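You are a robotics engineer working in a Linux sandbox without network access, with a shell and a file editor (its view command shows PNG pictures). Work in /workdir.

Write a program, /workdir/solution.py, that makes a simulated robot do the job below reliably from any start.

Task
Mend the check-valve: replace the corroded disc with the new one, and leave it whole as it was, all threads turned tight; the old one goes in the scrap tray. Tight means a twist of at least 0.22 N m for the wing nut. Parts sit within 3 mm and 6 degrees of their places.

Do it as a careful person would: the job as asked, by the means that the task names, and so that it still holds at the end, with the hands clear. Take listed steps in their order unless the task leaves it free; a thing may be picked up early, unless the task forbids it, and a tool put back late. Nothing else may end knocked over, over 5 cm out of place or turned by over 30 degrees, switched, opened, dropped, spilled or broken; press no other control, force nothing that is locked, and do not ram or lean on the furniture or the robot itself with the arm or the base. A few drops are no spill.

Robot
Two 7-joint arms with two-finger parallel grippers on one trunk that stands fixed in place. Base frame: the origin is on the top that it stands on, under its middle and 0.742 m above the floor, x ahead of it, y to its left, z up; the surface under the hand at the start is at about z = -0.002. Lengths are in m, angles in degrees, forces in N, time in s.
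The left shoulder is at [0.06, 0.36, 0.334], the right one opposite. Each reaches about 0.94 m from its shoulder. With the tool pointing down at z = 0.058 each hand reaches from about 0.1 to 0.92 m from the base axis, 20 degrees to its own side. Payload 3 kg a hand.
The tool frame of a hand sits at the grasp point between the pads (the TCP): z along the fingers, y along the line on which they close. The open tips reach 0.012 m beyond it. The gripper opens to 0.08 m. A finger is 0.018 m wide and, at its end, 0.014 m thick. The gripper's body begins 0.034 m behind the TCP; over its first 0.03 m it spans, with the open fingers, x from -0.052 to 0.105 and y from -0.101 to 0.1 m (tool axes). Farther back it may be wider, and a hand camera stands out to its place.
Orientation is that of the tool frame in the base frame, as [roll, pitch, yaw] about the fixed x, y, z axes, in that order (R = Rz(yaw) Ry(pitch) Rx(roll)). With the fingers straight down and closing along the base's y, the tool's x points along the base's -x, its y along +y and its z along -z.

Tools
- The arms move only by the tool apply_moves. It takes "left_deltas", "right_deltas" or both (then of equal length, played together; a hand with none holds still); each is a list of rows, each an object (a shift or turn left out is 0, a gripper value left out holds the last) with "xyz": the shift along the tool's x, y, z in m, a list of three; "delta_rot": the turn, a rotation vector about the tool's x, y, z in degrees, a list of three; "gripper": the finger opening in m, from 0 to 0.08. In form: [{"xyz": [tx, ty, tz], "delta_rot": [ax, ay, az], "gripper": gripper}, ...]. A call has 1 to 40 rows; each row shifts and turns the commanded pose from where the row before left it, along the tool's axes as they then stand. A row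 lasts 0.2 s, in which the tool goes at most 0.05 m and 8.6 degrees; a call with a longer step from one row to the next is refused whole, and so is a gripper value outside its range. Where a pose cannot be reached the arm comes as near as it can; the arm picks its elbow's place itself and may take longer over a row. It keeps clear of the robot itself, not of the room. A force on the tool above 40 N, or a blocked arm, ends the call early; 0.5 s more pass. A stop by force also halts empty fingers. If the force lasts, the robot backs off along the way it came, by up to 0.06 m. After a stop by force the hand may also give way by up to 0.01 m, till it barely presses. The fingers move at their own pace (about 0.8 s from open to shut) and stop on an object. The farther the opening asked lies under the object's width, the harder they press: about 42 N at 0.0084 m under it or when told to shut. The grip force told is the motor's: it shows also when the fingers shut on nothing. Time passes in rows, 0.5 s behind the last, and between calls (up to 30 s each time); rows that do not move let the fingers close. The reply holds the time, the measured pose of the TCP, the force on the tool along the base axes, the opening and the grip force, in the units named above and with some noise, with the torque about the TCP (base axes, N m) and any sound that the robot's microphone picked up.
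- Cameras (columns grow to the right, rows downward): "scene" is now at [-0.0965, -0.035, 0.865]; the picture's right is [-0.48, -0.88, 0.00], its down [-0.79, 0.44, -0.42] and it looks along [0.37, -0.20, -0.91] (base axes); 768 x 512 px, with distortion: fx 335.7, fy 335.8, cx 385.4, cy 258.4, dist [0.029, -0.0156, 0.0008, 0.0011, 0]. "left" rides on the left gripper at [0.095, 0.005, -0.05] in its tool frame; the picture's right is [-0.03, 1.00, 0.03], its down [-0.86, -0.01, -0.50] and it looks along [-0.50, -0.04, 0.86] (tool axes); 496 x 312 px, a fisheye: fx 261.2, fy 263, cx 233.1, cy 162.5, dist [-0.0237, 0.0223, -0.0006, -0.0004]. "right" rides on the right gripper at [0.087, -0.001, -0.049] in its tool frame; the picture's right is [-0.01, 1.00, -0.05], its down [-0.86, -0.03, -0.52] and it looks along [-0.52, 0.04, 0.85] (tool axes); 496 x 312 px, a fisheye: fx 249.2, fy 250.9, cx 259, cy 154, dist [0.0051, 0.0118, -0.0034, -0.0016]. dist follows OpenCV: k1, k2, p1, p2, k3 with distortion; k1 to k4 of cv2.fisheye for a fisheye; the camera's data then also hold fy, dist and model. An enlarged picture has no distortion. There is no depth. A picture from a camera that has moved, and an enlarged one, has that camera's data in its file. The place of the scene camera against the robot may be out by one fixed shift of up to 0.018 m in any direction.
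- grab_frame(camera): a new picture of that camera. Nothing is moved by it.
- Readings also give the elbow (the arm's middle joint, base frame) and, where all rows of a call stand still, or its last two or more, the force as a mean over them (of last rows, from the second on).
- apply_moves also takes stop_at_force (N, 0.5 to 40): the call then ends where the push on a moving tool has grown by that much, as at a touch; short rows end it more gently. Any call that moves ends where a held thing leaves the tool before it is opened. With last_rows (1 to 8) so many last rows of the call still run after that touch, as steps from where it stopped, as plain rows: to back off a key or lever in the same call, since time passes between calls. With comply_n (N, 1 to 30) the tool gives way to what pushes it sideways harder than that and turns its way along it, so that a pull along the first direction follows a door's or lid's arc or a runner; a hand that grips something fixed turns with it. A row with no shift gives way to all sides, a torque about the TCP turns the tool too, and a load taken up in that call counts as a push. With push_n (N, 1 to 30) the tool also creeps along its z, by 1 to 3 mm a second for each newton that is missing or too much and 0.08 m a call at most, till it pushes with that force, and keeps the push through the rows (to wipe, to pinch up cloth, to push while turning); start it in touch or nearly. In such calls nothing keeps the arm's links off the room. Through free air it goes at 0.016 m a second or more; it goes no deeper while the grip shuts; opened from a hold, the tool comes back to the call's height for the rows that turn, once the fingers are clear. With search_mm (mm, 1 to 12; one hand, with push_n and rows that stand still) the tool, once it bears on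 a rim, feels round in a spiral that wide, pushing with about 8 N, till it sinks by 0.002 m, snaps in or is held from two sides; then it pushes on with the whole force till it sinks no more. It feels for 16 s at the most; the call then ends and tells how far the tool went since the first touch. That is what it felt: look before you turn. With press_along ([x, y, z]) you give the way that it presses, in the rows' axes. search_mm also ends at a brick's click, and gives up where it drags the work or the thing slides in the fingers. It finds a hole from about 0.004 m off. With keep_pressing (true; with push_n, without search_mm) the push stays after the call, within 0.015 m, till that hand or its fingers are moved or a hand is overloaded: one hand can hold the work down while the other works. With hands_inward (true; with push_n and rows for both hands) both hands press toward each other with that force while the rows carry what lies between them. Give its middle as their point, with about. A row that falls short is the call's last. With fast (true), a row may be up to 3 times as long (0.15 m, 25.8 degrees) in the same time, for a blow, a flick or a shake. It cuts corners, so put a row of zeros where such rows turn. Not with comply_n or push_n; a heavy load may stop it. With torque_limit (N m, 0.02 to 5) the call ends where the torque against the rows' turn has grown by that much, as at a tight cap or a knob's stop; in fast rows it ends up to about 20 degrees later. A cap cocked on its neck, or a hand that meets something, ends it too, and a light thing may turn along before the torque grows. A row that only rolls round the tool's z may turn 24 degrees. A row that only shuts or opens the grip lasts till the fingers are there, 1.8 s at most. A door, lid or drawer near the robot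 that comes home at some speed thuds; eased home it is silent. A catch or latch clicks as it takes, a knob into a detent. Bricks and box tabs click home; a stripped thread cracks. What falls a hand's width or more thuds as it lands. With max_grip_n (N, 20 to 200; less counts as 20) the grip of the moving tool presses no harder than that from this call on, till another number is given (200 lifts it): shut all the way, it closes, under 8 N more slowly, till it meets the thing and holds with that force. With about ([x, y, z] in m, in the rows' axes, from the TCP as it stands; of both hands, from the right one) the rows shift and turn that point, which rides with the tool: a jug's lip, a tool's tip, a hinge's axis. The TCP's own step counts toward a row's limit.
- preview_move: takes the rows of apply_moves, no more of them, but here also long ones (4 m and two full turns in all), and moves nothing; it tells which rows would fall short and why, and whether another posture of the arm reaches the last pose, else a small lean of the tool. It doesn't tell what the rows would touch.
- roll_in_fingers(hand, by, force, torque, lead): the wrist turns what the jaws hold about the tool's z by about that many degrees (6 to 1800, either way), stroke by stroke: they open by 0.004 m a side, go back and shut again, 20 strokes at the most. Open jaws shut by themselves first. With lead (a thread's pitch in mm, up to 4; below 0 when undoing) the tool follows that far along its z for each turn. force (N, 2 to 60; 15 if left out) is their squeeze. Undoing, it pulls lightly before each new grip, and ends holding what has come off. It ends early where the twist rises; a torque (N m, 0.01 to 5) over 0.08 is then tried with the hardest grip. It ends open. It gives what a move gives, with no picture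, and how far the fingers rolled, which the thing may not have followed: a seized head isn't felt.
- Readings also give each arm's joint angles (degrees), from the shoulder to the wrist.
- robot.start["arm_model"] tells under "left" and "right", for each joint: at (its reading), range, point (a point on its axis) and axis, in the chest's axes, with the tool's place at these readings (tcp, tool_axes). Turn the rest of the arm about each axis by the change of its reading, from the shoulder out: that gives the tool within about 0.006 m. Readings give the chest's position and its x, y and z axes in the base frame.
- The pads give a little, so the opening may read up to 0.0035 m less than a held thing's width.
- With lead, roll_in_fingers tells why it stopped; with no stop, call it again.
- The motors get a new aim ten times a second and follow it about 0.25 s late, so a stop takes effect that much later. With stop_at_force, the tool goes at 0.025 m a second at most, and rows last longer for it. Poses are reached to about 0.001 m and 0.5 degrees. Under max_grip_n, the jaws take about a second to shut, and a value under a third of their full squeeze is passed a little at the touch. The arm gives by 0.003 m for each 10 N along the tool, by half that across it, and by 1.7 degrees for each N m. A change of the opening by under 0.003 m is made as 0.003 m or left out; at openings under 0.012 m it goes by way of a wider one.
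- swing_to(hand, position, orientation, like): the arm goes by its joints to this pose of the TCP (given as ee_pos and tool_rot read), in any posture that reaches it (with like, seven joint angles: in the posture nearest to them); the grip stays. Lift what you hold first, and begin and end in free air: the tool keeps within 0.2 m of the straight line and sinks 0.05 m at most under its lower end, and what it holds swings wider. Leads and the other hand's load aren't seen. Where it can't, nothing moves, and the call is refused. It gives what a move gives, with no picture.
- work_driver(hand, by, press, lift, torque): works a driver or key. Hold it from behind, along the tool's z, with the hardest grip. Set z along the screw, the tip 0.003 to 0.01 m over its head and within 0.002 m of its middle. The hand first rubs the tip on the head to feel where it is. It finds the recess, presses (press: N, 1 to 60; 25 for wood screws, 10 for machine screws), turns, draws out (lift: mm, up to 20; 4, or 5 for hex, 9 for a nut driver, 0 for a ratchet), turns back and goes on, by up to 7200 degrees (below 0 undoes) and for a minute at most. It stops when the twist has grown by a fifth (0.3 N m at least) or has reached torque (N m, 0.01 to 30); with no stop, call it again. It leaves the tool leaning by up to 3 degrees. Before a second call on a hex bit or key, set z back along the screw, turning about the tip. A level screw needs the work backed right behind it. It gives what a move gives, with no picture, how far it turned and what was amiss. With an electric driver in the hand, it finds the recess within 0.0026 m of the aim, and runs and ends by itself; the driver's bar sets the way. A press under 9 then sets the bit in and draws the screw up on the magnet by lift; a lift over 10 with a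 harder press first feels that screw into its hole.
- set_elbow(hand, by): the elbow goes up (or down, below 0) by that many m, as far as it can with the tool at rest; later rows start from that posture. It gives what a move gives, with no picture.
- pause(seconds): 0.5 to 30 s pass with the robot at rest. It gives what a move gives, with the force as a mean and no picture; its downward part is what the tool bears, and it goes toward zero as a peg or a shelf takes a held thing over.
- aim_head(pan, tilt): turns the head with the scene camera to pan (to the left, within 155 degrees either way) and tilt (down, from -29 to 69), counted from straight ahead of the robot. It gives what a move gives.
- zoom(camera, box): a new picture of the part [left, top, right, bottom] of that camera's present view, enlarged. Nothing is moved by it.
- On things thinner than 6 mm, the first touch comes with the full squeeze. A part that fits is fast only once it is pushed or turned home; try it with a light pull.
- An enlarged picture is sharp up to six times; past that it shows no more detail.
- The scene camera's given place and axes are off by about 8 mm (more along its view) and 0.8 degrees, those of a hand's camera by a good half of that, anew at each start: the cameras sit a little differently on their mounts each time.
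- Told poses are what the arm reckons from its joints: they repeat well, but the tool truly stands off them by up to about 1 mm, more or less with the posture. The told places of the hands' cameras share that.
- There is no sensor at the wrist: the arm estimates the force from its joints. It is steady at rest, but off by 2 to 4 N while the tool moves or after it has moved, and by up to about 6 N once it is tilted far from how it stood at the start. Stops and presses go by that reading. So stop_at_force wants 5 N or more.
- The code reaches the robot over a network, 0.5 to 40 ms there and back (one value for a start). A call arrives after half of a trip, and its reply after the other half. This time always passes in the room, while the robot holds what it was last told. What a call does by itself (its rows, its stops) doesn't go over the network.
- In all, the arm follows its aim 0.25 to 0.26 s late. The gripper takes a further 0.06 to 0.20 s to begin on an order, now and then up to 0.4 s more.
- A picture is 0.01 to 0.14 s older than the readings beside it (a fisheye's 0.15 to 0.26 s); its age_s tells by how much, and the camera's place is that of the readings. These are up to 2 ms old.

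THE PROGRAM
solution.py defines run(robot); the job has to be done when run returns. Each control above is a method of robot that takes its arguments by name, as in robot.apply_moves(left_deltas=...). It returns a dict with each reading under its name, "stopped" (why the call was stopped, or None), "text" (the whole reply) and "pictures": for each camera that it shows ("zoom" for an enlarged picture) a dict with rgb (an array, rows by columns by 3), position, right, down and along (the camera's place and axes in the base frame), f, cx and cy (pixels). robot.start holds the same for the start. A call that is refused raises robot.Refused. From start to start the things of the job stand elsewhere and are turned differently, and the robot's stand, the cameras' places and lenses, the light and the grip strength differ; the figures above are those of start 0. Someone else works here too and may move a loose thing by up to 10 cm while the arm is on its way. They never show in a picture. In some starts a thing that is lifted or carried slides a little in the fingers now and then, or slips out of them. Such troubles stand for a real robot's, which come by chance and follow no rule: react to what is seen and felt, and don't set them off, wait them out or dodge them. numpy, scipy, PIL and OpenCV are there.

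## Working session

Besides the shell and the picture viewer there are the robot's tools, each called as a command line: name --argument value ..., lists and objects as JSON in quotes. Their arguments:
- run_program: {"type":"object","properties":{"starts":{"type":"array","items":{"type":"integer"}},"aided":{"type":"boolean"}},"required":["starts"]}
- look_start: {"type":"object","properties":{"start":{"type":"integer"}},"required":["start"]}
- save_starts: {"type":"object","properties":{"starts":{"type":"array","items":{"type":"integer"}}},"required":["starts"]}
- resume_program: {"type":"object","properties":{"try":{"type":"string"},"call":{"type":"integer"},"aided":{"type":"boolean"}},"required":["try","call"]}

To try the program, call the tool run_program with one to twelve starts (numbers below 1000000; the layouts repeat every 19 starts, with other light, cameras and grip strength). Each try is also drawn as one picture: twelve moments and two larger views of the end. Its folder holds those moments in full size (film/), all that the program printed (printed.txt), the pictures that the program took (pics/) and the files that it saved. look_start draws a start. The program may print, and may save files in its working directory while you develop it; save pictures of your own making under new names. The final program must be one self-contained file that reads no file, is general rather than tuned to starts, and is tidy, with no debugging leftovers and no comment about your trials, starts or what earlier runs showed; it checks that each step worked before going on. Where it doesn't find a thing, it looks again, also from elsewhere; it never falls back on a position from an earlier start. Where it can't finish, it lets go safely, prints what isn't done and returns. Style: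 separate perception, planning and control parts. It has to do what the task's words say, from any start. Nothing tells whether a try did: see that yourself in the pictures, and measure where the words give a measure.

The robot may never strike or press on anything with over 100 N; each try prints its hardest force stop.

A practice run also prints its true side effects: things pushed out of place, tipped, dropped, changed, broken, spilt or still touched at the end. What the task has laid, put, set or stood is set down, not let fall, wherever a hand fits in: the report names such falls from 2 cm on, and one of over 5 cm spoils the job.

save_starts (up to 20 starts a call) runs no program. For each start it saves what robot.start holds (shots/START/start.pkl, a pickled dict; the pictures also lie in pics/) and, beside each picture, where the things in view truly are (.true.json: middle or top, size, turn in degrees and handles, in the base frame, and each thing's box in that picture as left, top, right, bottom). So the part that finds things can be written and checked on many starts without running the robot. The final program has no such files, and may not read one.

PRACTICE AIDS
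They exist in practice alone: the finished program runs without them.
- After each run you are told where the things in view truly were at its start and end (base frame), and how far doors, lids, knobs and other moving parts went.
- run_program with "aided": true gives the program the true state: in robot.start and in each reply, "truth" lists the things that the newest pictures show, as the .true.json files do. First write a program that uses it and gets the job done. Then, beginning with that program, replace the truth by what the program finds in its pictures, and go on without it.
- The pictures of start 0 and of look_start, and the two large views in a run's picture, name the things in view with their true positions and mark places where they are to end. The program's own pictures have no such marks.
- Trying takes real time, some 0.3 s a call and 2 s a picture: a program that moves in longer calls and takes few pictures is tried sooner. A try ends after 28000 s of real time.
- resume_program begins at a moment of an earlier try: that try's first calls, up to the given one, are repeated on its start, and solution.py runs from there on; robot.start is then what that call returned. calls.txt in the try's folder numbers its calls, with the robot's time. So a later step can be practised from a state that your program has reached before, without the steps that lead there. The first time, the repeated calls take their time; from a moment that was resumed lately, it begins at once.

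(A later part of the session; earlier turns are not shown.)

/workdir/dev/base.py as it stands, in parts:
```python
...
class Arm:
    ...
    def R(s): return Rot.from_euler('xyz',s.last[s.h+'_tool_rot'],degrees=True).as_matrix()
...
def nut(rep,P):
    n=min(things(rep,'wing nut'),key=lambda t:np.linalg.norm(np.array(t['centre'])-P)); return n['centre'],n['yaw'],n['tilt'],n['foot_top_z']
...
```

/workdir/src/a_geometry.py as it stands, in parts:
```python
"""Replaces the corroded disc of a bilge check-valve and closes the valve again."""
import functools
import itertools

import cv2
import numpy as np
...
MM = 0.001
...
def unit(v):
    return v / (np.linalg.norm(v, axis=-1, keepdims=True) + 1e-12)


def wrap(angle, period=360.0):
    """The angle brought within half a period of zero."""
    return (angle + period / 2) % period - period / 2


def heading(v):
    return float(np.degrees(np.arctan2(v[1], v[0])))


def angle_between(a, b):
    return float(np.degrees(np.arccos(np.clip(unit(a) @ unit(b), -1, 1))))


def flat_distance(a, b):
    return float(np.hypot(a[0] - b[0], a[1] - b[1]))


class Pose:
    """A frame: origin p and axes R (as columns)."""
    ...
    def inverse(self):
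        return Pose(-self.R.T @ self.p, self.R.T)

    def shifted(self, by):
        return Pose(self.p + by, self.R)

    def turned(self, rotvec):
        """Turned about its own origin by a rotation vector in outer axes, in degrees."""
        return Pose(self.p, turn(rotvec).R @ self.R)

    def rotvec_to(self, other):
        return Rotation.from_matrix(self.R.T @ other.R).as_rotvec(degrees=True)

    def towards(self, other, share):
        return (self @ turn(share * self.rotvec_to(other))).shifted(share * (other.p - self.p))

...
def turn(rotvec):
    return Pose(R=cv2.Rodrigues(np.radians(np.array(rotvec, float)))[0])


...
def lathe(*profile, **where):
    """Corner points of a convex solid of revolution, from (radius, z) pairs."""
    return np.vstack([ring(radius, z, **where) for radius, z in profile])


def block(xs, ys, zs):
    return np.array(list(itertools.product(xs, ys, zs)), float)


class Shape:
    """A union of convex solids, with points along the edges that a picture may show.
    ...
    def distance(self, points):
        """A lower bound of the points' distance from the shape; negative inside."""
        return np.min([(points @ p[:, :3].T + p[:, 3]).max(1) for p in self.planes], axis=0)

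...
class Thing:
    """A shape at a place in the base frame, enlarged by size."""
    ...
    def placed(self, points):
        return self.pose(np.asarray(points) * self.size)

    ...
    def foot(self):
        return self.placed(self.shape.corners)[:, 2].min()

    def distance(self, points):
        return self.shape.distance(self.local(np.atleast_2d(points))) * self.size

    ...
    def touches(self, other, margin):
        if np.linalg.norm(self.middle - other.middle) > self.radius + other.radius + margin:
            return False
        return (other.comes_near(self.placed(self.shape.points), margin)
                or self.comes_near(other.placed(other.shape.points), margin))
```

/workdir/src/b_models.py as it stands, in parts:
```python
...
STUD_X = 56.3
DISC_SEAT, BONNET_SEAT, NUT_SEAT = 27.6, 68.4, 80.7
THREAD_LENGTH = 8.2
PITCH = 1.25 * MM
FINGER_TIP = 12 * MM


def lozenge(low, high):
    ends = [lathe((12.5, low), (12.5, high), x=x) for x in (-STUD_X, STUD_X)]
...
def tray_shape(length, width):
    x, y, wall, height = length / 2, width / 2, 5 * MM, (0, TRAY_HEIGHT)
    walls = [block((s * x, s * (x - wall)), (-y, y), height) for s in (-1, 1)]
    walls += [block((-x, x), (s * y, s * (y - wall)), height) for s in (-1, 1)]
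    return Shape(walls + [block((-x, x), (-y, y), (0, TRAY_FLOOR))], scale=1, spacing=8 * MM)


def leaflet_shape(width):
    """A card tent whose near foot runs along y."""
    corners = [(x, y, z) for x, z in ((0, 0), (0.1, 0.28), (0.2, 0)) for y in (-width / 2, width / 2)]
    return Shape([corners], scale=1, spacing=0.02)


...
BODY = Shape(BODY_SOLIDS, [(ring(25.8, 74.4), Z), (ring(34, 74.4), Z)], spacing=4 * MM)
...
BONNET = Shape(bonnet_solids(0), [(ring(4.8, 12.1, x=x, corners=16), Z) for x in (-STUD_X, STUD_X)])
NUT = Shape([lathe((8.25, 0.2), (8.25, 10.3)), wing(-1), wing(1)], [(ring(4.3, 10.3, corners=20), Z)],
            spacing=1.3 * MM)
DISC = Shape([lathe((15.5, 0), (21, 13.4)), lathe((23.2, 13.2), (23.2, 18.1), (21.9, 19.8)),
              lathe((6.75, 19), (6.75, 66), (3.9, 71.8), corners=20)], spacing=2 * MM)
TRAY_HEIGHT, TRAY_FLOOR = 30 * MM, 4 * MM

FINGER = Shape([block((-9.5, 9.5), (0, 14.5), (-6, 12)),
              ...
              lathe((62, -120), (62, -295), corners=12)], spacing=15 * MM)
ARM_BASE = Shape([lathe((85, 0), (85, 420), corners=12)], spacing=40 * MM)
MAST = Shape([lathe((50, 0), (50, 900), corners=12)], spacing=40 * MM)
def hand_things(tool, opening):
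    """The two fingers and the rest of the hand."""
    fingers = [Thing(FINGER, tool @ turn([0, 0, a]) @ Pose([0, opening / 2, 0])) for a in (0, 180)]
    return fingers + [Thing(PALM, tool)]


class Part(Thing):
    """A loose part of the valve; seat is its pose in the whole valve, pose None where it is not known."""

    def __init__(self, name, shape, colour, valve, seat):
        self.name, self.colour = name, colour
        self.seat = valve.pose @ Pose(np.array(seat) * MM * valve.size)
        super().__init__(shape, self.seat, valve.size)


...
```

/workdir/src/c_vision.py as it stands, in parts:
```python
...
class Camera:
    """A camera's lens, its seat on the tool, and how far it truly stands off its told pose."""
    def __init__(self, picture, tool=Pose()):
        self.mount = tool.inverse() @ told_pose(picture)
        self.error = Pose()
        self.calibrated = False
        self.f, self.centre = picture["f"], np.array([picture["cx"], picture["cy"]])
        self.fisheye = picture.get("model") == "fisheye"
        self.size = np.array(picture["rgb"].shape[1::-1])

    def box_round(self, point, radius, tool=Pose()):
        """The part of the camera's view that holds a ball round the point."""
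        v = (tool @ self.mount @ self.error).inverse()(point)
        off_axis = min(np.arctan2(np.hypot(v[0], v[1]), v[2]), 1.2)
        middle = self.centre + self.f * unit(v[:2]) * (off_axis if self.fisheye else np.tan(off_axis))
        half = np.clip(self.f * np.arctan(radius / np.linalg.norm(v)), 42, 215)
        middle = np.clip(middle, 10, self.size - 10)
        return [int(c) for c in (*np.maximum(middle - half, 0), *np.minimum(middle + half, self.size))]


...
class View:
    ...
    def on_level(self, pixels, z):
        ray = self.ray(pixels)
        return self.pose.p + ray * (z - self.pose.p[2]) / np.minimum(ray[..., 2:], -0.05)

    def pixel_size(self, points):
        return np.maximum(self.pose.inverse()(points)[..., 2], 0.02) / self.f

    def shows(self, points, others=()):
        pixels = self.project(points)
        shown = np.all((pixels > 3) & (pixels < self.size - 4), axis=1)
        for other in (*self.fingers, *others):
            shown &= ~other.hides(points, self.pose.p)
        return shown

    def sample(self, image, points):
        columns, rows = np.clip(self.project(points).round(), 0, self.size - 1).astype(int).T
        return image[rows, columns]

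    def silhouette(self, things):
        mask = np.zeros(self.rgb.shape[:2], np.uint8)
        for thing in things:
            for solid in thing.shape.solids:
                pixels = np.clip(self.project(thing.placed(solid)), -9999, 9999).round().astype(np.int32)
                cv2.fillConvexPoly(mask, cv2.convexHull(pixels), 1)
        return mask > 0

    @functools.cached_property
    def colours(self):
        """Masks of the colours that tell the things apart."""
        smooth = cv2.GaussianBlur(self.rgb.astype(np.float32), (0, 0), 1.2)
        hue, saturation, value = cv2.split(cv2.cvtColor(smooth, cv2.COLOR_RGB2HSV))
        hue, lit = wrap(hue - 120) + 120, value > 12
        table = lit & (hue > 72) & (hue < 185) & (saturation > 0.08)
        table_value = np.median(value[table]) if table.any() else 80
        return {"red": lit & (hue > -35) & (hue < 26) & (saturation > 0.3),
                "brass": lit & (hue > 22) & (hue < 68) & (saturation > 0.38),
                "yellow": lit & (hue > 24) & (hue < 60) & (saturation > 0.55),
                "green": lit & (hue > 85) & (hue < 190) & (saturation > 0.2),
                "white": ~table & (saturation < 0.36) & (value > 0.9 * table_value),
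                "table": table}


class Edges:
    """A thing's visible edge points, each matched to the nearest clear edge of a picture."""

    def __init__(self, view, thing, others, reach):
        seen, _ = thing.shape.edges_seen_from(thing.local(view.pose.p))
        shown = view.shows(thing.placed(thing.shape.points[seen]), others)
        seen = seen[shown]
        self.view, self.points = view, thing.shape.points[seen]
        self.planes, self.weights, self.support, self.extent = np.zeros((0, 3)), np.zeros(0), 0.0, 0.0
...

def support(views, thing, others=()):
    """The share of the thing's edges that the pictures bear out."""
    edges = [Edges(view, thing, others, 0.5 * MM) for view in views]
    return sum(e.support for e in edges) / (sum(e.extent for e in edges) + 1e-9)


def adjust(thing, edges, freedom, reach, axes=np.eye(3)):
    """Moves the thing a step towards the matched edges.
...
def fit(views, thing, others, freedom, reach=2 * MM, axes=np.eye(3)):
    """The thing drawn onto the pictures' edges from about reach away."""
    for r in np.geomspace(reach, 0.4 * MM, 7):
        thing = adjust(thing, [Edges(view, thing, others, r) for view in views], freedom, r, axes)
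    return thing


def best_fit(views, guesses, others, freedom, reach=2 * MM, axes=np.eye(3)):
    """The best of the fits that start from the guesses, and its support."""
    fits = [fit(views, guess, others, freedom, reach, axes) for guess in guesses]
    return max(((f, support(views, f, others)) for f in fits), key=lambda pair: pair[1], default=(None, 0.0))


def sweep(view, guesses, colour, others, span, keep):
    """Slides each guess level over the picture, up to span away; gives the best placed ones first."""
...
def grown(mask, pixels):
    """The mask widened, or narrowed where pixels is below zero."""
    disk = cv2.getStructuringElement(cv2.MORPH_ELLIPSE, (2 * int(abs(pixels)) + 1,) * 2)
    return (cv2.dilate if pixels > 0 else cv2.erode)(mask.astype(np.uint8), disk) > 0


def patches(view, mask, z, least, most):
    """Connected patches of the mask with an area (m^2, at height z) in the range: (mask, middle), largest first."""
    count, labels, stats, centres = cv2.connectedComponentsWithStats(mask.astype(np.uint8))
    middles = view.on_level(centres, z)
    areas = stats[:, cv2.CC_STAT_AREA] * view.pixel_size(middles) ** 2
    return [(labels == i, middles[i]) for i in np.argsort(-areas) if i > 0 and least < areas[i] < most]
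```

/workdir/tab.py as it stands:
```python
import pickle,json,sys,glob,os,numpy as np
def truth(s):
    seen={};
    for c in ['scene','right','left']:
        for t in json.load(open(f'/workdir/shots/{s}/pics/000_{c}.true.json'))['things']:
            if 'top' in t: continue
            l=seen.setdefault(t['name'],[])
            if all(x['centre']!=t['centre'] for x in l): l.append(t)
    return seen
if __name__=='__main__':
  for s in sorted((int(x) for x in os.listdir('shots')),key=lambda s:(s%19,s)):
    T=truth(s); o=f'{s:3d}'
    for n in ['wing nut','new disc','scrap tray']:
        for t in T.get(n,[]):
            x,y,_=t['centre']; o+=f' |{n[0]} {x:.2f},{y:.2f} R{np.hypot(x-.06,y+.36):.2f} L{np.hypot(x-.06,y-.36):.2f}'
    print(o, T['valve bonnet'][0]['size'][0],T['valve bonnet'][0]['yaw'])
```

```bash
cd /workdir && python3 - <<'EOF'
import re
p='src/a_geometry.py'; s=open(p).read()
s=s.replace("import functools\nimport itertools\n","import functools\nimport itertools\nfrom collections import namedtuple\n")
open(p,'w').write(s)

p='src/b_models.py'; s=open(p).read()
i=s.index('class Part(Thing)')
s=s[:i]+'''# grip: height of the grasp; width: the part's width there; opening: of the jaws on their way to it
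Kind = namedtuple("Kind", "shape colour grip width opening")
WING_NUT = Kind(NUT, "brass", 14.0, 16.5, 30.0)
VALVE_BONNET = Kind(BONNET, "red", 32.0, 29.0, 50.0)
NEW_DISC = Kind(DISC, "brass", 65.0, 13.5, 30.0)
OLD_DISC = NEW_DISC._replace(colour="green")


class Part(Thing):
    """A loose part of the valve; seat is its pose in the whole valve, and lost tells that pose is outdated."""

    def __init__(self, name, kind, valve, seat):
        self.name, self.kind, self.lost = name, kind, False
        self.seat = valve.pose @ Pose(np.array(seat) * MM * valve.size)
        self.grip = kind.grip * MM * valve.size * Z
        self.width, self.opening = kind.width * MM * valve.size, kind.opening * MM
        super().__init__(kind.shape, self.seat, valve.size)

    @property
    def over_seat(self):
        """The height over its seat, or infinity where it is not in line with it."""
        in_line = not self.lost and flat_distance(self.pose.p, self.seat.p) < 3 * MM
        return self.pose.p[2] - self.seat.p[2] if in_line else np.inf


class World:
    """What is known about the bench."""

    def __init__(self, shoulders):
        self.valve = self.leaflet = self.tray = self.map = None
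        self.parts = []
        self.stands = [Thing(MAST, Pose())] + [Thing(ARM_BASE, Pose(s * [1, 1, 0])) for s in shoulders]

    @property
    def table(self):
        return self.valve.pose.p[2] if self.valve else 0.0

    def things(self, *without):
        known = [self.valve, self.leaflet, self.tray] + [p for p in self.parts if not p.lost] + self.stands
        return [t for t in known if t is not None and t not in without]
'''
s=s.replace('ARM_BASE = Shape(','WRIST = Shape([lathe((60, -75), (95, -30), (95, 75), corners=12)], spacing=30 * MM)\nARM_BASE = Shape(')
open(p,'w').write(s)

p='src/c_vision.py'; s=open(p).read()
i=s.index('    @functools.cached_property'); j=s.index('class Edges')
s=s[:i]+'''    @functools.cached_property
    def colours(self):
        """Masks of the colours that tell the things apart, judged against the green of the bench."""
        red, green, blue = cv2.split(np.log(cv2.GaussianBlur(self.rgb.astype(np.float32), (0, 0), 1.2) + 4))
        tones = np.dstack([red - green, green - blue, green])
        if self.camera.bench_tone is None:
            ahead = block(np.arange(0.1, 0.5, 0.01), np.arange(-0.45, 0.45, 0.01), [0])
            samples = self.sample(tones, ahead[self.shows(ahead)])
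            self.camera.bench_tone = np.median(samples[samples[:, 0] <= np.median(samples[:, 0])], axis=0)
        redder, yellower, brighter = np.moveaxis(tones - self.camera.bench_tone, 2, 0)
        return {"red": (redder > 0.55) & (yellower < 0.65 * redder),
                "brass": (redder > 0.15) & (yellower > 0.2) & (yellower > 0.45 * redder),
                "yellow": (redder > 0.2) & (yellower > 0.45) & (yellower > redder),
                "green": redder < -0.1,
                "white": (redder > 0.08) & (redder < 0.45) & (yellower < 0.1) & (brighter > 0.1),
                "bench": (np.abs(redder) < 0.12) & (np.abs(yellower) < 0.18) & (np.abs(brighter) < 0.9)}


'''+s[j:]
s=s.replace("        self.calibrated = False\n","        self.calibrated, self.bench_tone = False, None\n").replace("42, 215)","42, 195)")
open(p,'w').write(s)
EOF
cat > src/d_finding.py <<'EOF'
from c_vision import *
# ---------------------------------------------------------------------------
# Perception: finding the things of the job
# ---------------------------------------------------------------------------

ENOUGH_SUPPORT = 0.42
ON_THE_LEVEL = [5 * MM, 5 * MM, 0, 0, 0, 6]
ANY_WAY = [5 * MM, 5 * MM, 5 * MM, 3, 3, 6]


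def standing(place, yaw):
    return Pose(place) @ turn([0, 0, yaw])


def on_bench(view, mask):
    """The share of the patch's surroundings that is bare bench."""
    return view.colours["bench"][grown(mask, 14) & ~grown(mask, 5)].mean()


def outline(view, mask, z):
    """The convex outline of a patch, taken to lie at height z."""
    pixels = cv2.convexHull(cv2.findNonZero(mask.astype(np.uint8)))[:, 0]
    return view.on_level(pixels, z)[:, :2].astype(np.float32)


def valve_places(view):
    """Where the picture shows something large and red on the bench, the likeliest place first."""
    red = grown(grown(view.colours["red"], 2), -2)
    ranked = [(on_bench(view, mask), middle) for mask, middle in patches(view, red, 0.05, 0.005, 0.05)]
    return [middle * [1, 1, 0] for share, middle in sorted(ranked, key=lambda pair: -pair[0]) if share > 0.15]


def match_valve(view, shape, place, yaws, size=1.0):
    """The valve as this one picture shows it near the place, or None."""
    guesses = sweep(view, [Thing(shape, standing(place, yaw), size) for yaw in yaws], "red", [], 0.045, 3)
    valve, share = best_fit([view], guesses, [], ANY_WAY, 4 * MM)
    return valve if share > ENOUGH_SUPPORT else None


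def calibrate(views, valve, size_spread):
    """Fits the valve and the camera's error together; None where too few pictures bear the result out."""
    yaws = valve.pose.yaw + np.array([-4, 0, 4])
    matches = [(view, match_valve(view, valve.shape, valve.pose.p, yaws, valve.size)) for view in views]
    edges = [Edges(view, match, [], 0.6 * MM) for view, match in matches if match]
    if len(edges) < 4:
        return None
    freedom = [0.01, 0.01, 0.01, 0, 0, 2, size_spread] + [6 * MM] * 3 + [0.6] * 3
    for reach in np.geomspace(20 * MM, 0.5 * MM, 6):
        valve = adjust(valve, edges, freedom, reach)
    views = [e.view for e in edges]
    valve = fit(views, valve, [], freedom, 0.8 * MM)
    return valve if support(views, valve) > ENOUGH_SUPPORT else None


def find_leaflet(view, valve):
    """The card that stands behind the valve, from the line of its foot."""
    table, place = valve.pose.p[2], valve.pose.p[:2]
    rows, columns = np.indices(view.rgb.shape[:2])
    behind = view.on_level(np.dstack([columns, rows]), table)[..., 0] > place[0]
    white = view.colours["white"] & behind & ~grown(view.silhouette(view.fingers), 12)
    feet = []
    for mask, _ in patches(view, grown(grown(grown(white, -2), 5), -3), table, 0.01, np.inf):
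        corners = cv2.approxPolyDP(outline(view, mask, table), 0.012, True)[:, 0]
        feet += [(a, b) for a, b in zip(corners, np.roll(corners, 1, 0))
                 if abs(b - a)[1] > max(0.15, 2 * abs(b - a)[0])]
    if not feet:
        return None
    a, b = min(feet, key=lambda foot: flat_distance(sum(foot) / 2, place))
    pose = standing([*(a + b) / 2, table], wrap(heading(b - a) + 90, 180))
    width = flat_distance(a, b)
    return Thing(leaflet_shape(max(width, 2 * LEAFLET_WIDTH - width)), pose)


def find_tray(view, table, others):
    """The yellow tray: what its outline covers both on the bench and at the height of its rim."""
    trays = []
    thinnest = 0.027 / view.pixel_size(view.on_level(view.size / 2, table))
    yellow = grown(grown(grown(view.colours["yellow"], 2), -thinnest - 2), thinnest)
    for mask, _ in patches(view, yellow, table + TRAY_HEIGHT, 0.007, 0.04):
        area, shared = cv2.intersectConvexConvex(*(outline(view, mask, table + z) for z in (0, TRAY_HEIGHT)))
        if area > 0.006 and on_bench(view, mask) > 0.2:
            middle, sides, yaw = cv2.minAreaRect(shared)
            if min(sides) > 0.08:
                trays.append(Thing(tray_shape(*sides), standing([*middle, table], yaw)))
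    return best_fit([view], trays, others, ON_THE_LEVEL)[0]


def match_part(view, part, others, span, yaws=(0,), freedom=ON_THE_LEVEL):
    """The part within span of where it is believed to be, and its support."""
    guesses = [part.at(part.pose.turned(yaw * Z)) for yaw in ((0,) if part.shape is DISC else yaws)]
    guesses = [part] + sweep(view, guesses, part.kind.colour, others, span, 2)
    return best_fit([view], guesses, others, freedom)


def match_on_stud(views, nut, others):
    """The nut at whatever height and turn it has on its stud, and its support."""
    guesses = [nut.at(nut.seat @ standing(rise * MM * Z, yaw))
               for rise in np.arange(0, THREAD_LENGTH + 2, 1.5) for yaw in range(0, 180, 10)]
    guesses.sort(key=lambda guess: -support(views[-1:], guess, others, 1 * MM))
    return best_fit(views, guesses[:4], others, [0.1 * MM, 0.1 * MM, 3 * MM, 0, 0, 6], 1.5 * MM)


def match_held(view, part, tool, others):
    """The part as it sits between the pads, where it can only slide and swivel, and its support."""
    swivels = [tool @ Pose([0, 0, slide * MM]) @ turn([0, angle, 0]) @ tool.inverse()
               for slide in (0, 3) for angle in (0, -10, 10)]
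    guesses = [part.at(swivel @ part.pose) for swivel in swivels]
    return best_fit([view], guesses, others, [2 * MM, 0.5 * MM, 2 * MM, 0, 5, 5], 1.5 * MM, tool.R)


def spot_part(view, part, table, others):
    """Places and turns at which a wide picture may show the part, the likeliest first."""
    unexplained = view.colours[part.kind.colour] & ~grown(view.silhouette(others + view.fingers), 3)
    area = part.radius ** 2
    spotted = []
    for _, middle in patches(view, grown(grown(unexplained, 2), -2), table + part.radius / 2, 0.08 * area, 4 * area):
        yaws = (0,) if part.shape is DISC else part.pose.yaw + np.arange(-90, 90, 15)
        guesses = [part.at(standing([*middle[:2], table], yaw)) for yaw in yaws]
        guesses = sweep(view, guesses, part.kind.colour, others, 0.7 * part.radius, 2)
        spotted.append(best_fit([view], guesses, others, ON_THE_LEVEL))
    return [thing for thing, share in sorted(spotted, key=lambda pair: -pair[1]) if share > 0.25]


class BenchMap:
    """Which cells round the valve are bare, and how high unknown things on the others may stand."""
    CELL, CELLS, LOW, TALL = 0.01, 141, 0.07, 0.3

    def __init__(self, views, world):
        self.corner = world.valve.pose.p - self.CELL * (self.CELLS // 2) * (X + Y)
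        self.cells = self.corner + self.CELL * block(range(self.CELLS), range(self.CELLS), [0])
        bare, low, known = np.zeros((3, len(self.cells)), bool)
        for view in views:
            shown = view.shows(self.cells) & ~view.sample(grown(view.silhouette(view.fingers), 12), self.cells)
            covered = view.sample(grown(view.silhouette(world.things()), 3), self.cells)
            bare |= shown & ~covered & view.sample(grown(view.colours["bench"], -1), self.cells)
            low |= shown & ~covered & ~view.sample(grown(grown(view.colours["white"], 20), -20), self.cells)
        for thing in world.things():
            known |= thing.distance(self.cells) < 0.035
        square = (self.CELLS, self.CELLS)
        free = grown(grown((bare | known).reshape(square), 1), -1)
        tall = grown(grown(~free & ~low.reshape(square), -3), 4)
        self.heights = self.corner[2] + np.where(tall, self.TALL, np.where(free, 0, self.LOW))
        self.room = self.CELL * cv2.distanceTransform(free.astype(np.uint8), cv2.DIST_L2, 5).ravel()

    def clearance(self, points):
        rows, columns = np.clip(((points - self.corner)[:, :2] / self.CELL).round(), 0, self.CELLS - 1).astype(int).T
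        return np.min(points[:, 2] - self.heights[rows, columns])
EOF
python3 - <<'EOF'
p='/workdir/src/c_vision.py'; s=open(p).read()
s=s.replace('def support(views, thing, others=()):','def support(views, thing, others=(), reach=0.5 * MM):').replace("Edges(view, thing, others, 0.5 * MM) for view in views]","Edges(view, thing, others, reach) for view in views]")
open(p,'w').write(s)
p='/workdir/src/b_models.py'; s=open(p).read()
s=s.replace("TRAY_HEIGHT, TRAY_FLOOR = 30 * MM, 4 * MM\n","").replace("FINGER_TIP = 12 * MM\n","FINGER_TIP = 12 * MM\nTRAY_HEIGHT, TRAY_FLOOR = 30 * MM, 4 * MM\nLEAFLET_WIDTH = 430 * MM\n")
open(p,'w').write(s)
EOF
cat > src/e_planning.py <<'EOF'
from d_finding import *
# ---------------------------------------------------------------------------
# Planning: reach, clearance, routes, viewpoints and grasps
# ---------------------------------------------------------------------------

HIGH = 0.36
CAMERA_SLANT = 30

# gap: kept by the hand's body; wary: of unknown things too; bent, stretched: shoulder to wrist
Leeway = namedtuple("Leeway", "gap wary bent stretched")
LEEWAYS = [Leeway(12 * MM, True, 0.23, 0.69), Leeway(5 * MM, True, 0.213, 0.703),
           Leeway(5 * MM, False, 0.213, 0.703), Leeway(1 * MM, False, 0.18, 0.714)]


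def down(yaw, lean=0.0):
    """Tool axes with the fingers down, x towards yaw, and the camera's side raised by lean."""
    return (turn([0, 0, yaw]) @ turn([180, 0, 0]) @ turn([0, lean, 0])).R


def line(start, goal, step=0.04):
    count = int(max(np.linalg.norm(goal.p - start.p) / step, np.linalg.norm(start.rotvec_to(goal)) / 8)) + 1
    return [start.towards(goal, (i + 1) / count) for i in range(count)]


def roll(start, angle, step=23.0):
    count = int(abs(angle) / step) + 1
    return [start @ turn(angle * (i + 1) / count * Z) for i in range(count)]


class Reach:
    """An arm's kinematics with its elbow up. The spin is the last joint's turn about the tool's z."""

    def __init__(self, model, chest):
        points, axes, z = chest(model["point"]), np.array(model["axis"]), np.array(model["tool_axes"][2])
        self.shoulder, elbow, wrist = points[[1, 3, 4]]
        self.upper, self.fore = np.linalg.norm(elbow - self.shoulder), np.linalg.norm(wrist - elbow)
        self.crook = abs(wrap(angle_between(axes[4], wrist - elbow), 180))
        hand = chest(model["tcp"]) - wrist
        self.length, self.offset = hand @ z, np.linalg.norm(np.cross(hand, z))
        spins = np.sign(axes[6] @ z) * np.array(model["range"][6])
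        self.middle_spin, self.most_spin = spins.mean(), np.ptp(spins) / 2

    def posture(self, tool):
        """The elbow, the wrist, and the way from the wrist out to the tool's axis."""
        z = tool.R[:, 2]
        forearm = unit((tool.p - self.length * z - self.shoulder) * [1, 1, 0])
        for _ in range(4):
            out = unit(forearm - (forearm @ z) * z)
            wrist = tool.p - self.length * z - self.offset * out
            span, along = np.linalg.norm(wrist - self.shoulder), unit(wrist - self.shoulder)
            up = unit(Z - along[2] * along)
            near = np.clip((self.upper ** 2 - self.fore ** 2 + span ** 2) / (2 * span), -self.upper, self.upper)
            rise = np.sqrt(self.upper ** 2 - near ** 2)
            dip = np.arctan2(rise, span - near) + np.radians(self.crook)
            forearm = np.cos(dip) * along - np.sin(dip) * up
        return self.shoulder + near * along + rise * up, wrist, out

    def spin(self, tool):
        """The spin, counted from the middle of its range."""
        return wrap(-heading(-self.posture(tool)[2] @ tool.R) - self.middle_spin)

    def reaches(self, tool, leeway):
        _, wrist, out = self.posture(tool)
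        outward = unit((wrist - self.shoulder) * [1, 1, 0])
        nearest = wrist if wrist[2] > self.shoulder[2] else [*wrist[:2], self.shoulder[2]]
        return (np.linalg.norm(nearest - self.shoulder) > leeway.bent
                and np.linalg.norm(wrist - self.shoulder) < leeway.stretched
                and out @ outward > 0 and abs(out @ np.cross(Z, outward)) < 0.6
                and abs(self.spin(tool)) < self.most_spin - 12)

    def raised(self, tool, height):
        """The tool at that height, drawn in as far as the arm's length asks."""
        tool = tool.shifted((height - tool.p[2]) * Z)
        while np.linalg.norm(self.posture(tool)[1] - self.shoulder) > LEEWAYS[-1].stretched - 0.05 * height:
            tool = tool.shifted(5 * MM * unit((self.shoulder - tool.p) * [1, 1, 0]))
        return tool

    def arc(self, start, goal):
        """Poses round the shoulder from start to goal, with the spin kept within its range."""
        spins = [self.spin(start), self.spin(goal)]
        first, last = (pose @ turn(-spin * Z) for pose, spin in zip((start, goal), spins))
        ends = np.array([[heading(pose.p - self.shoulder), flat_distance(pose.p, self.shoulder), pose.p[2], spin]
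                         for pose, spin in zip((start, goal), spins)])

        def at(share):
            bearing, radius, z, spin = ends[0] + share * (ends[1] - ends[0])
            place = standing([*self.shoulder[:2], z], bearing)(radius * X)
            return Pose(place, (first.towards(last, share) @ turn(spin * Z)).R)

        marks = [at(share) for share in np.linspace(0, 1, 5)]
        count = int(4 * max(max(np.linalg.norm(b.p - a.p) / 0.04, np.linalg.norm(a.rotvec_to(b)) / 8)
                            for a, b in zip(marks, marks[1:]))) + 1
        return [at((i + 1) / count) for i in range(count)]


class Planner:
    """Chooses poses and routes for one arm. A load is a thing whose pose is given in the tool's frame."""

    def __init__(self, world, reach):
        self.world, self.reach = world, reach

    def clear(self, things, gap, wary, without=()):
        for thing in things:
            points = thing.placed(thing.shape.points)
            low = self.world.map.clearance(points) if wary and self.world.map else thing.foot - self.world.table
            if low < gap or any(thing.touches(other, gap) for other in self.world.things(*without)):
                return False
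        return True

    def allows(self, tool, opening, leeway, finger_gap=0.3 * MM, without=()):
        """Whether the arm reaches the pose and the hand has room there."""
        if not self.reach.reaches(tool, leeway):
            return False
        *fingers, palm = hand_things(tool, opening)
        wrist = Thing(WRIST, Pose(self.reach.posture(tool)[1]))
        return (self.clear([palm, wrist], leeway.gap, leeway.wary, without)
                and self.clear(fingers, finger_gap, leeway.wary, without))

    def route(self, start, goal, opening, load=None, without=()):
        """Up, across at the lowest clear height, and down."""
        for height in np.arange(max(start.p[2], goal.p[2]), 1.0, 0.02):
            over_start, over_goal = (self.reach.raised(pose, height) for pose in (start, goal))
            across = self.reach.arc(over_start, over_goal)
            moving = (hand_things(tool, opening) + ([load.at(tool @ load.pose)] if load else [])
                      for a, b in zip([over_start] + across, across) for tool in line(a, b, 0.015))
            if height > HIGH or all(self.clear(things, 10 * MM, True, (*without, *self.world.stands))
                                    for things in moving):
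                return line(start, over_start) + across + line(over_goal, goal)

    def viewpoints(self, camera, point, distance, slant, opening):
        """Tool poses from which the camera looks at the point, that many degrees from straight down."""
        eye = camera.mount @ camera.error
        axes = [down(yaw, CAMERA_SLANT - slant) for yaw in range(0, 360, 15)]
        poses = [Pose(point - R @ eye(distance * Z), R) for R in axes]
        return [tool for tool in poses if self.allows(tool, opening, LEEWAYS[0]._replace(gap=0.025), 0.02)]

    def nearest(self, poses, tool):
        spin = self.reach.spin(tool)
        return min(poses, key=lambda pose: abs(self.reach.spin(pose) - spin), default=None)

    def grasps(self, part):
        """Tool poses that hold an upright part by its round middle, the plainest first."""
        place, outward = part.pose(part.grip), heading(part.pose.p - self.reach.shoulder)
        if part.kind is WING_NUT:
            poses = [Pose(place, down(part.pose.yaw + yaw)) for yaw in (0, 180)]
        else:
            poses = [Pose(place, down(part.pose.yaw + yaw)) for yaw in range(0, 360, 15)]
            poses += [Pose(place, down(outward + yaw + aside, lean))
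                      for yaw in (0, 180) for aside in (0, -20, 20) for lean in (-12, 12, 22, 30, 36, 42)]
        return sorted(poses, key=lambda tool: 8 * (180 - tool.tilt) + abs(self.reach.spin(tool)))

    def placing(self, part, hold, targets, leeway, without=()):
        """The first of the target poses to which the tool can bring the part that it holds so."""
        for target in targets:
            if self.allows(target @ hold.inverse(), part.opening, leeway, without=(part, *without)):
                return target
        return None

    def transfer(self, part, targets, leeway):
        """A grasp with which the part can be both taken and brought to one of the targets."""
        for tool in self.grasps(part):
            if (self.allows(tool, part.opening, leeway, without=[part])
                    and self.placing(part, tool.inverse() @ part.pose, targets, leeway)):
                return tool
        return None


def most_varied(poses, count, chosen):
    """That many of the poses, each as unlike those before it as can be."""
    def unlike(a, b):
        return np.linalg.norm(a.rotvec_to(b)) + 2 * abs(a.tilt - b.tilt) + 500 * abs(a.p[2] - b.p[2])

    chosen = list(chosen)
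    for _ in range(count):
        chosen.append(max(poses, key=lambda pose: min(unlike(pose, other) for other in chosen)))
    return chosen[-count:]


def with_turns(poses, step):
    """Each of the poses at every turn about the vertical, the smallest turns first."""
    return [pose.turned(yaw * Z) for pose in poses for yaw in sorted(range(-180, 180, step), key=abs)]


def seat_targets(part):
    if part.kind is VALVE_BONNET:
        return with_turns([part.seat], 180)
    return with_turns([standing(part.seat.p, part.pose.yaw)], 15)


def tray_targets(world, part):
    tray = world.tray
    room = np.maximum(tray.shape.corners.max(0) - 0.042, 0)
    places = sorted(block((0, -room[0], room[0]), (0, -room[1], room[1]), [TRAY_FLOOR]), key=np.linalg.norm)
    return with_turns([standing(tray.placed(place), part.pose.yaw) for place in places], 15)


def bench_targets(world, part):
    """Free spots for a part that is laid aside: near the valve, but with room all round."""
    cells = world.map.cells
    room = np.min([world.map.room] + [thing.distance(cells) for thing in world.things(part)], axis=0)
    room = room - part.radius
    cost = np.linalg.norm(cells - part.pose.p, axis=1) - 2 * np.minimum(room, 0.08) + 10 * (room < 0.025)
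    spots = []
    for cell in cells[np.argsort(cost)[:np.count_nonzero(room >= 0.025)]]:
        if len(spots) < 20 and all(flat_distance(cell, spot) > 0.035 for spot in spots):
            spots.append(cell)
    return with_turns([standing(spot, part.pose.yaw) for spot in spots], 45)
EOF
cat > dev/tplan.py <<'EOF'
import sys,pickle,time; sys.path[:0]=['/workdir/src','/workdir/dev','/workdir']
from e_planning import *
from tab import truth
np.set_printoptions(precision=3,suppress=True)
for s in range(19):
    d=pickle.load(open(f'/workdir/shots/{s}/start.pkl','rb')); T=truth(s)
    chest=Pose(d['chest position'],np.array(d['chest axes']).T)
    RE={h:Reach(d['arm_model'][h],chest) for h in('left','right')}
    w=World([r.shoulder for r in RE.values()])
    b=T['valve bonnet'][0]; nd=T['new disc'][0]; tz=nd['foot_top_z'][0]
    w.valve=Thing(BODY,standing([*b['centre'][:2],tz],b['yaw']),b['size'][0]/.1376)
    l=T['valve leaflet'][0]; w.leaflet=Thing(leaflet_shape(l['size'][0]+.02),standing([*l['centre'][:2],tz],l['yaw']+90)@Pose([-l['size'][1]/2,0,0]))
    t=T['scrap tray'][0]; w.tray=Thing(tray_shape(*t['size'][:2]),standing([*t['centre'][:2],tz],t['yaw']))
    nuts=[Part('nut',WING_NUT,w.valve,[x,0,NUT_SEAT]) for x in(-STUD_X,STUD_X)]; bon=Part('b',VALVE_BONNET,w.valve,[0,0,BONNET_SEAT]); old=Part('o',OLD_DISC,w.valve,[0,0,DISC_SEAT]); new=Part('n',NEW_DISC,w.valve,[0,0,DISC_SEAT]); new.pose=Pose([*nd['centre'][:2],tz])
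    PL={h:Planner(w,RE[h]) for h in RE}
    o=f'{s:2d}'
    if s<3:
      for h in RE:
        tool=Pose(d[h+'_ee_pos'],Rotation.from_euler('xyz',d[h+'_tool_rot'],degrees=True).as_matrix()); print(RE[h].posture(tool)[0],d[h+'_elbow'],RE[h].spin(tool)+RE[h].middle_spin,d[h+'_joint angles'][6])
    t0=time.time()
    for part,tg,parts in [(nuts[0],seat_targets(nuts[0]),nuts+[bon,new]),(nuts[1],seat_targets(nuts[1]),nuts+[bon,new]),(bon,seat_targets(bon),[new,bon]),(old,tray_targets(w,old),[new,old]),(new,seat_targets(new),[new])]:
        w.parts=parts; r='NONE'
        for k,h in itertools.product(range(4),('left','right')):
            g=PL[h].transfer(part,tg,LEEWAYS[k])
            if g: r=f'{h[0]}{k} yaw{g.yaw:4.0f} lean{180-g.tilt:3.0f}'; break
        o+=f' | {part.name} {r}'
    w.parts=nuts+[bon,new]; t1=time.time()
    o+=str([[len(PL[h].viewpoints(Camera(d['pictures'][h],Pose(d[h+'_ee_pos'],Rotation.from_euler('xyz',d[h+'_tool_rot'],degrees=True).as_matrix())),w.valve.middle,dist,sl,0.08)) for dist,sl in((.2,0),(.2,30),(.22,45),(.33,0),(.33,30))] for h in RE])
    print(o,round(t1-t0,1),round(time.time()-t1,1))
EOF
python3 dev/tplan.py
```

```text
[0.189 0.256 0.616] [0.1912, 0.2589, 0.616] -39.081039665638514 39.8
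[ 0.021 -0.347  0.658] [0.022, -0.3449, 0.6581] -18.62953469802997 -18.9
 0 | nut l0 yaw  89 lean  0 | nut l0 yaw  89 lean  0 | b l0 yaw  59 lean  0 | o l0 yaw 128 lean 12 | n l0 yaw  75 lean  0[[0, 20, 10, 9, 16], [6, 0, 1, 13, 4]] 0.9 0.2
[0.153 0.259 0.631] [0.1549, 0.262, 0.6299] -47.45112818731734 48.0
[-0.037 -0.32   0.643] [-0.0378, -0.322, 0.643] -22.71518051492933 -22.3
 1 | nut l0 yaw  83 lean  0 | nut l0 yaw  83 lean  0 | b l0 yaw  68 lean  0 | o l0 yaw 135 lean 22 | n l0 yaw 165 lean  0[[5, 20, 11, 13, 12], [14, 8, 10, 16, 11]] 1.1 0.2
[0.207 0.229 0.595] [0.2099, 0.2328, 0.5951] -41.53731014524776 42.2
[-0.05  -0.323  0.639] [-0.0509, -0.326, 0.639] -18.313985871725635 -17.9
 2 | nut l0 yaw  93 lean  0 | nut l0 yaw  93 lean  0 | b l0 yaw  63 lean  0 | o r0 yaw-147 lean 22 | n l0 yaw  45 lean  0[[2, 20, 8, 6, 12], [11, 0, 3, 14, 7]] 1.0 0.2
 3 | nut l0 yaw  92 lean  0 | nut l0 yaw  92 lean  0 | b l0 yaw  62 lean  0 | o l0 yaw  93 lean 12 | n l0 yaw 180 lean  0[[4, 20, 8, 10, 14], [13, 0, 2, 13, 5]] 0.5 0.2
 4 | nut l0 yaw  85 lean  0 | nut r3 yaw -95 lean  0 | b l0 yaw  70 lean  0 | o r0 yaw-158 lean 12 | n l0 yaw  75 lean  0[[7, 13, 9, 9, 9], [13, 5, 4, 15, 5]] 0.9 0.2
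 5 | nut l0 yaw  94 lean  0 | nut l0 yaw  94 lean  0 | b l0 yaw  64 lean  0 | o r0 yaw-142 lean 12 | n l0 yaw  60 lean  0[[0, 20, 9, 13, 13], [5, 4, 2, 16, 5]] 1.1 0.2
 6 | nut l0 yaw  97 lean  0 | nut l0 yaw  97 lean  0 | b l0 yaw  67 lean  0 | o l0 yaw 135 lean 22 | n l0 yaw  75 lean  0[[6, 20, 12, 14, 16], [14, 7, 5, 16, 8]] 1.1 0.2
 7 | nut l0 yaw  96 lean  0 | nut l0 yaw  96 lean  0 | b l0 yaw  81 lean  0 | o l0 yaw 140 lean 22 | n l0 yaw  60 lean  0[[11, 21, 17, 15, 20], [14, 21, 6, 18, 12]] 1.0 0.3
 8 | nut l0 yaw  94 lean  0 | nut l0 yaw  94 lean  0 | b l0 yaw  79 lean  0 | o l0 yaw  99 lean 12 | n l0 yaw  60 lean  0[[12, 20, 15, 18, 17], [14, 20, 5, 18, 10]] 0.6 0.3
 9 | nut l0 yaw  95 lean  0 | nut l0 yaw  95 lean  0 | b l0 yaw  80 lean  0 | o l0 yaw 141 lean 22 | n l0 yaw  75 lean  0[[10, 21, 11, 15, 16], [14, 20, 11, 18, 20]] 1.0 0.2
10 | nut l0 yaw  85 lean  0 | nut l0 yaw  85 lean  0 | b l0 yaw  70 lean  0 | o r0 yaw-144 lean 22 | n l0 yaw  60 lean  0[[1, 20, 11, 9, 17], [13, 4, 2, 15, 4]] 1.2 0.2
11 | nut l0 yaw  84 lean  0 | nut l0 yaw  84 lean  0 | b l0 yaw  69 lean  0 | o r0 yaw-148 lean 12 | n l1 yaw 150 lean  0[[4, 20, 11, 11, 11], [14, 4, 8, 15, 11]] 1.2 0.2
12 | nut l0 yaw  95 lean  0 | nut l0 yaw  95 lean  0 | b l0 yaw  65 lean  0 | o r0 yaw-145 lean 12 | n l0 yaw  60 lean  0[[1, 20, 10, 8, 14], [9, 7, 4, 16, 10]] 1.1 0.2
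13 | nut l0 yaw  90 lean  0 | nut l0 yaw  90 lean  0 | b l0 yaw  75 lean  0 | o l0 yaw 118 lean 22 | n l0 yaw  60 lean  0[[9, 20, 13, 14, 15], [14, 19, 7, 17, 13]] 1.0 0.3
14 | nut l0 yaw  91 lean  0 | nut l0 yaw  91 lean  0 | b l0 yaw  76 lean  0 | o l0 yaw  97 lean 12 | n r0 yaw-176 lean 12[[4, 20, 16, 13, 20], [14, 11, 3, 17, 7]] 0.6 0.2
15 | nut l0 yaw  96 lean  0 | nut l0 yaw  96 lean  0 | b l0 yaw  66 lean  0 | o l0 yaw 138 lean 22 | n l0 yaw  84 lean 12[[14, 20, 13, 18, 16], [13, 21, 6, 17, 19]] 1.1 0.3
16 | nut l0 yaw  94 lean  0 | nut r0 yaw -86 lean  0 | b l0 yaw  64 lean  0 | o r0 yaw-154 lean 12 | n l0 yaw  75 lean  0[[4, 16, 8, 9, 9], [12, 8, 4, 16, 6]] 0.9 0.2
17 | nut l0 yaw  85 lean  0 | nut l0 yaw  85 lean  0 | b l0 yaw  70 lean  0 | o l0 yaw  95 lean 12 | n l0 yaw 165 lean  0[[4, 20, 13, 13, 16], [14, 8, 5, 15, 6]] 0.5 0.2
18 | nut l0 yaw  95 lean  0 | nut l0 yaw  95 lean  0 | b l0 yaw  80 lean  0 | o l0 yaw 101 lean 12 | n l0 yaw  60 lean  0[[11, 21, 19, 17, 20], [15, 21, 12, 18, 20]] 0.5 0.3
```

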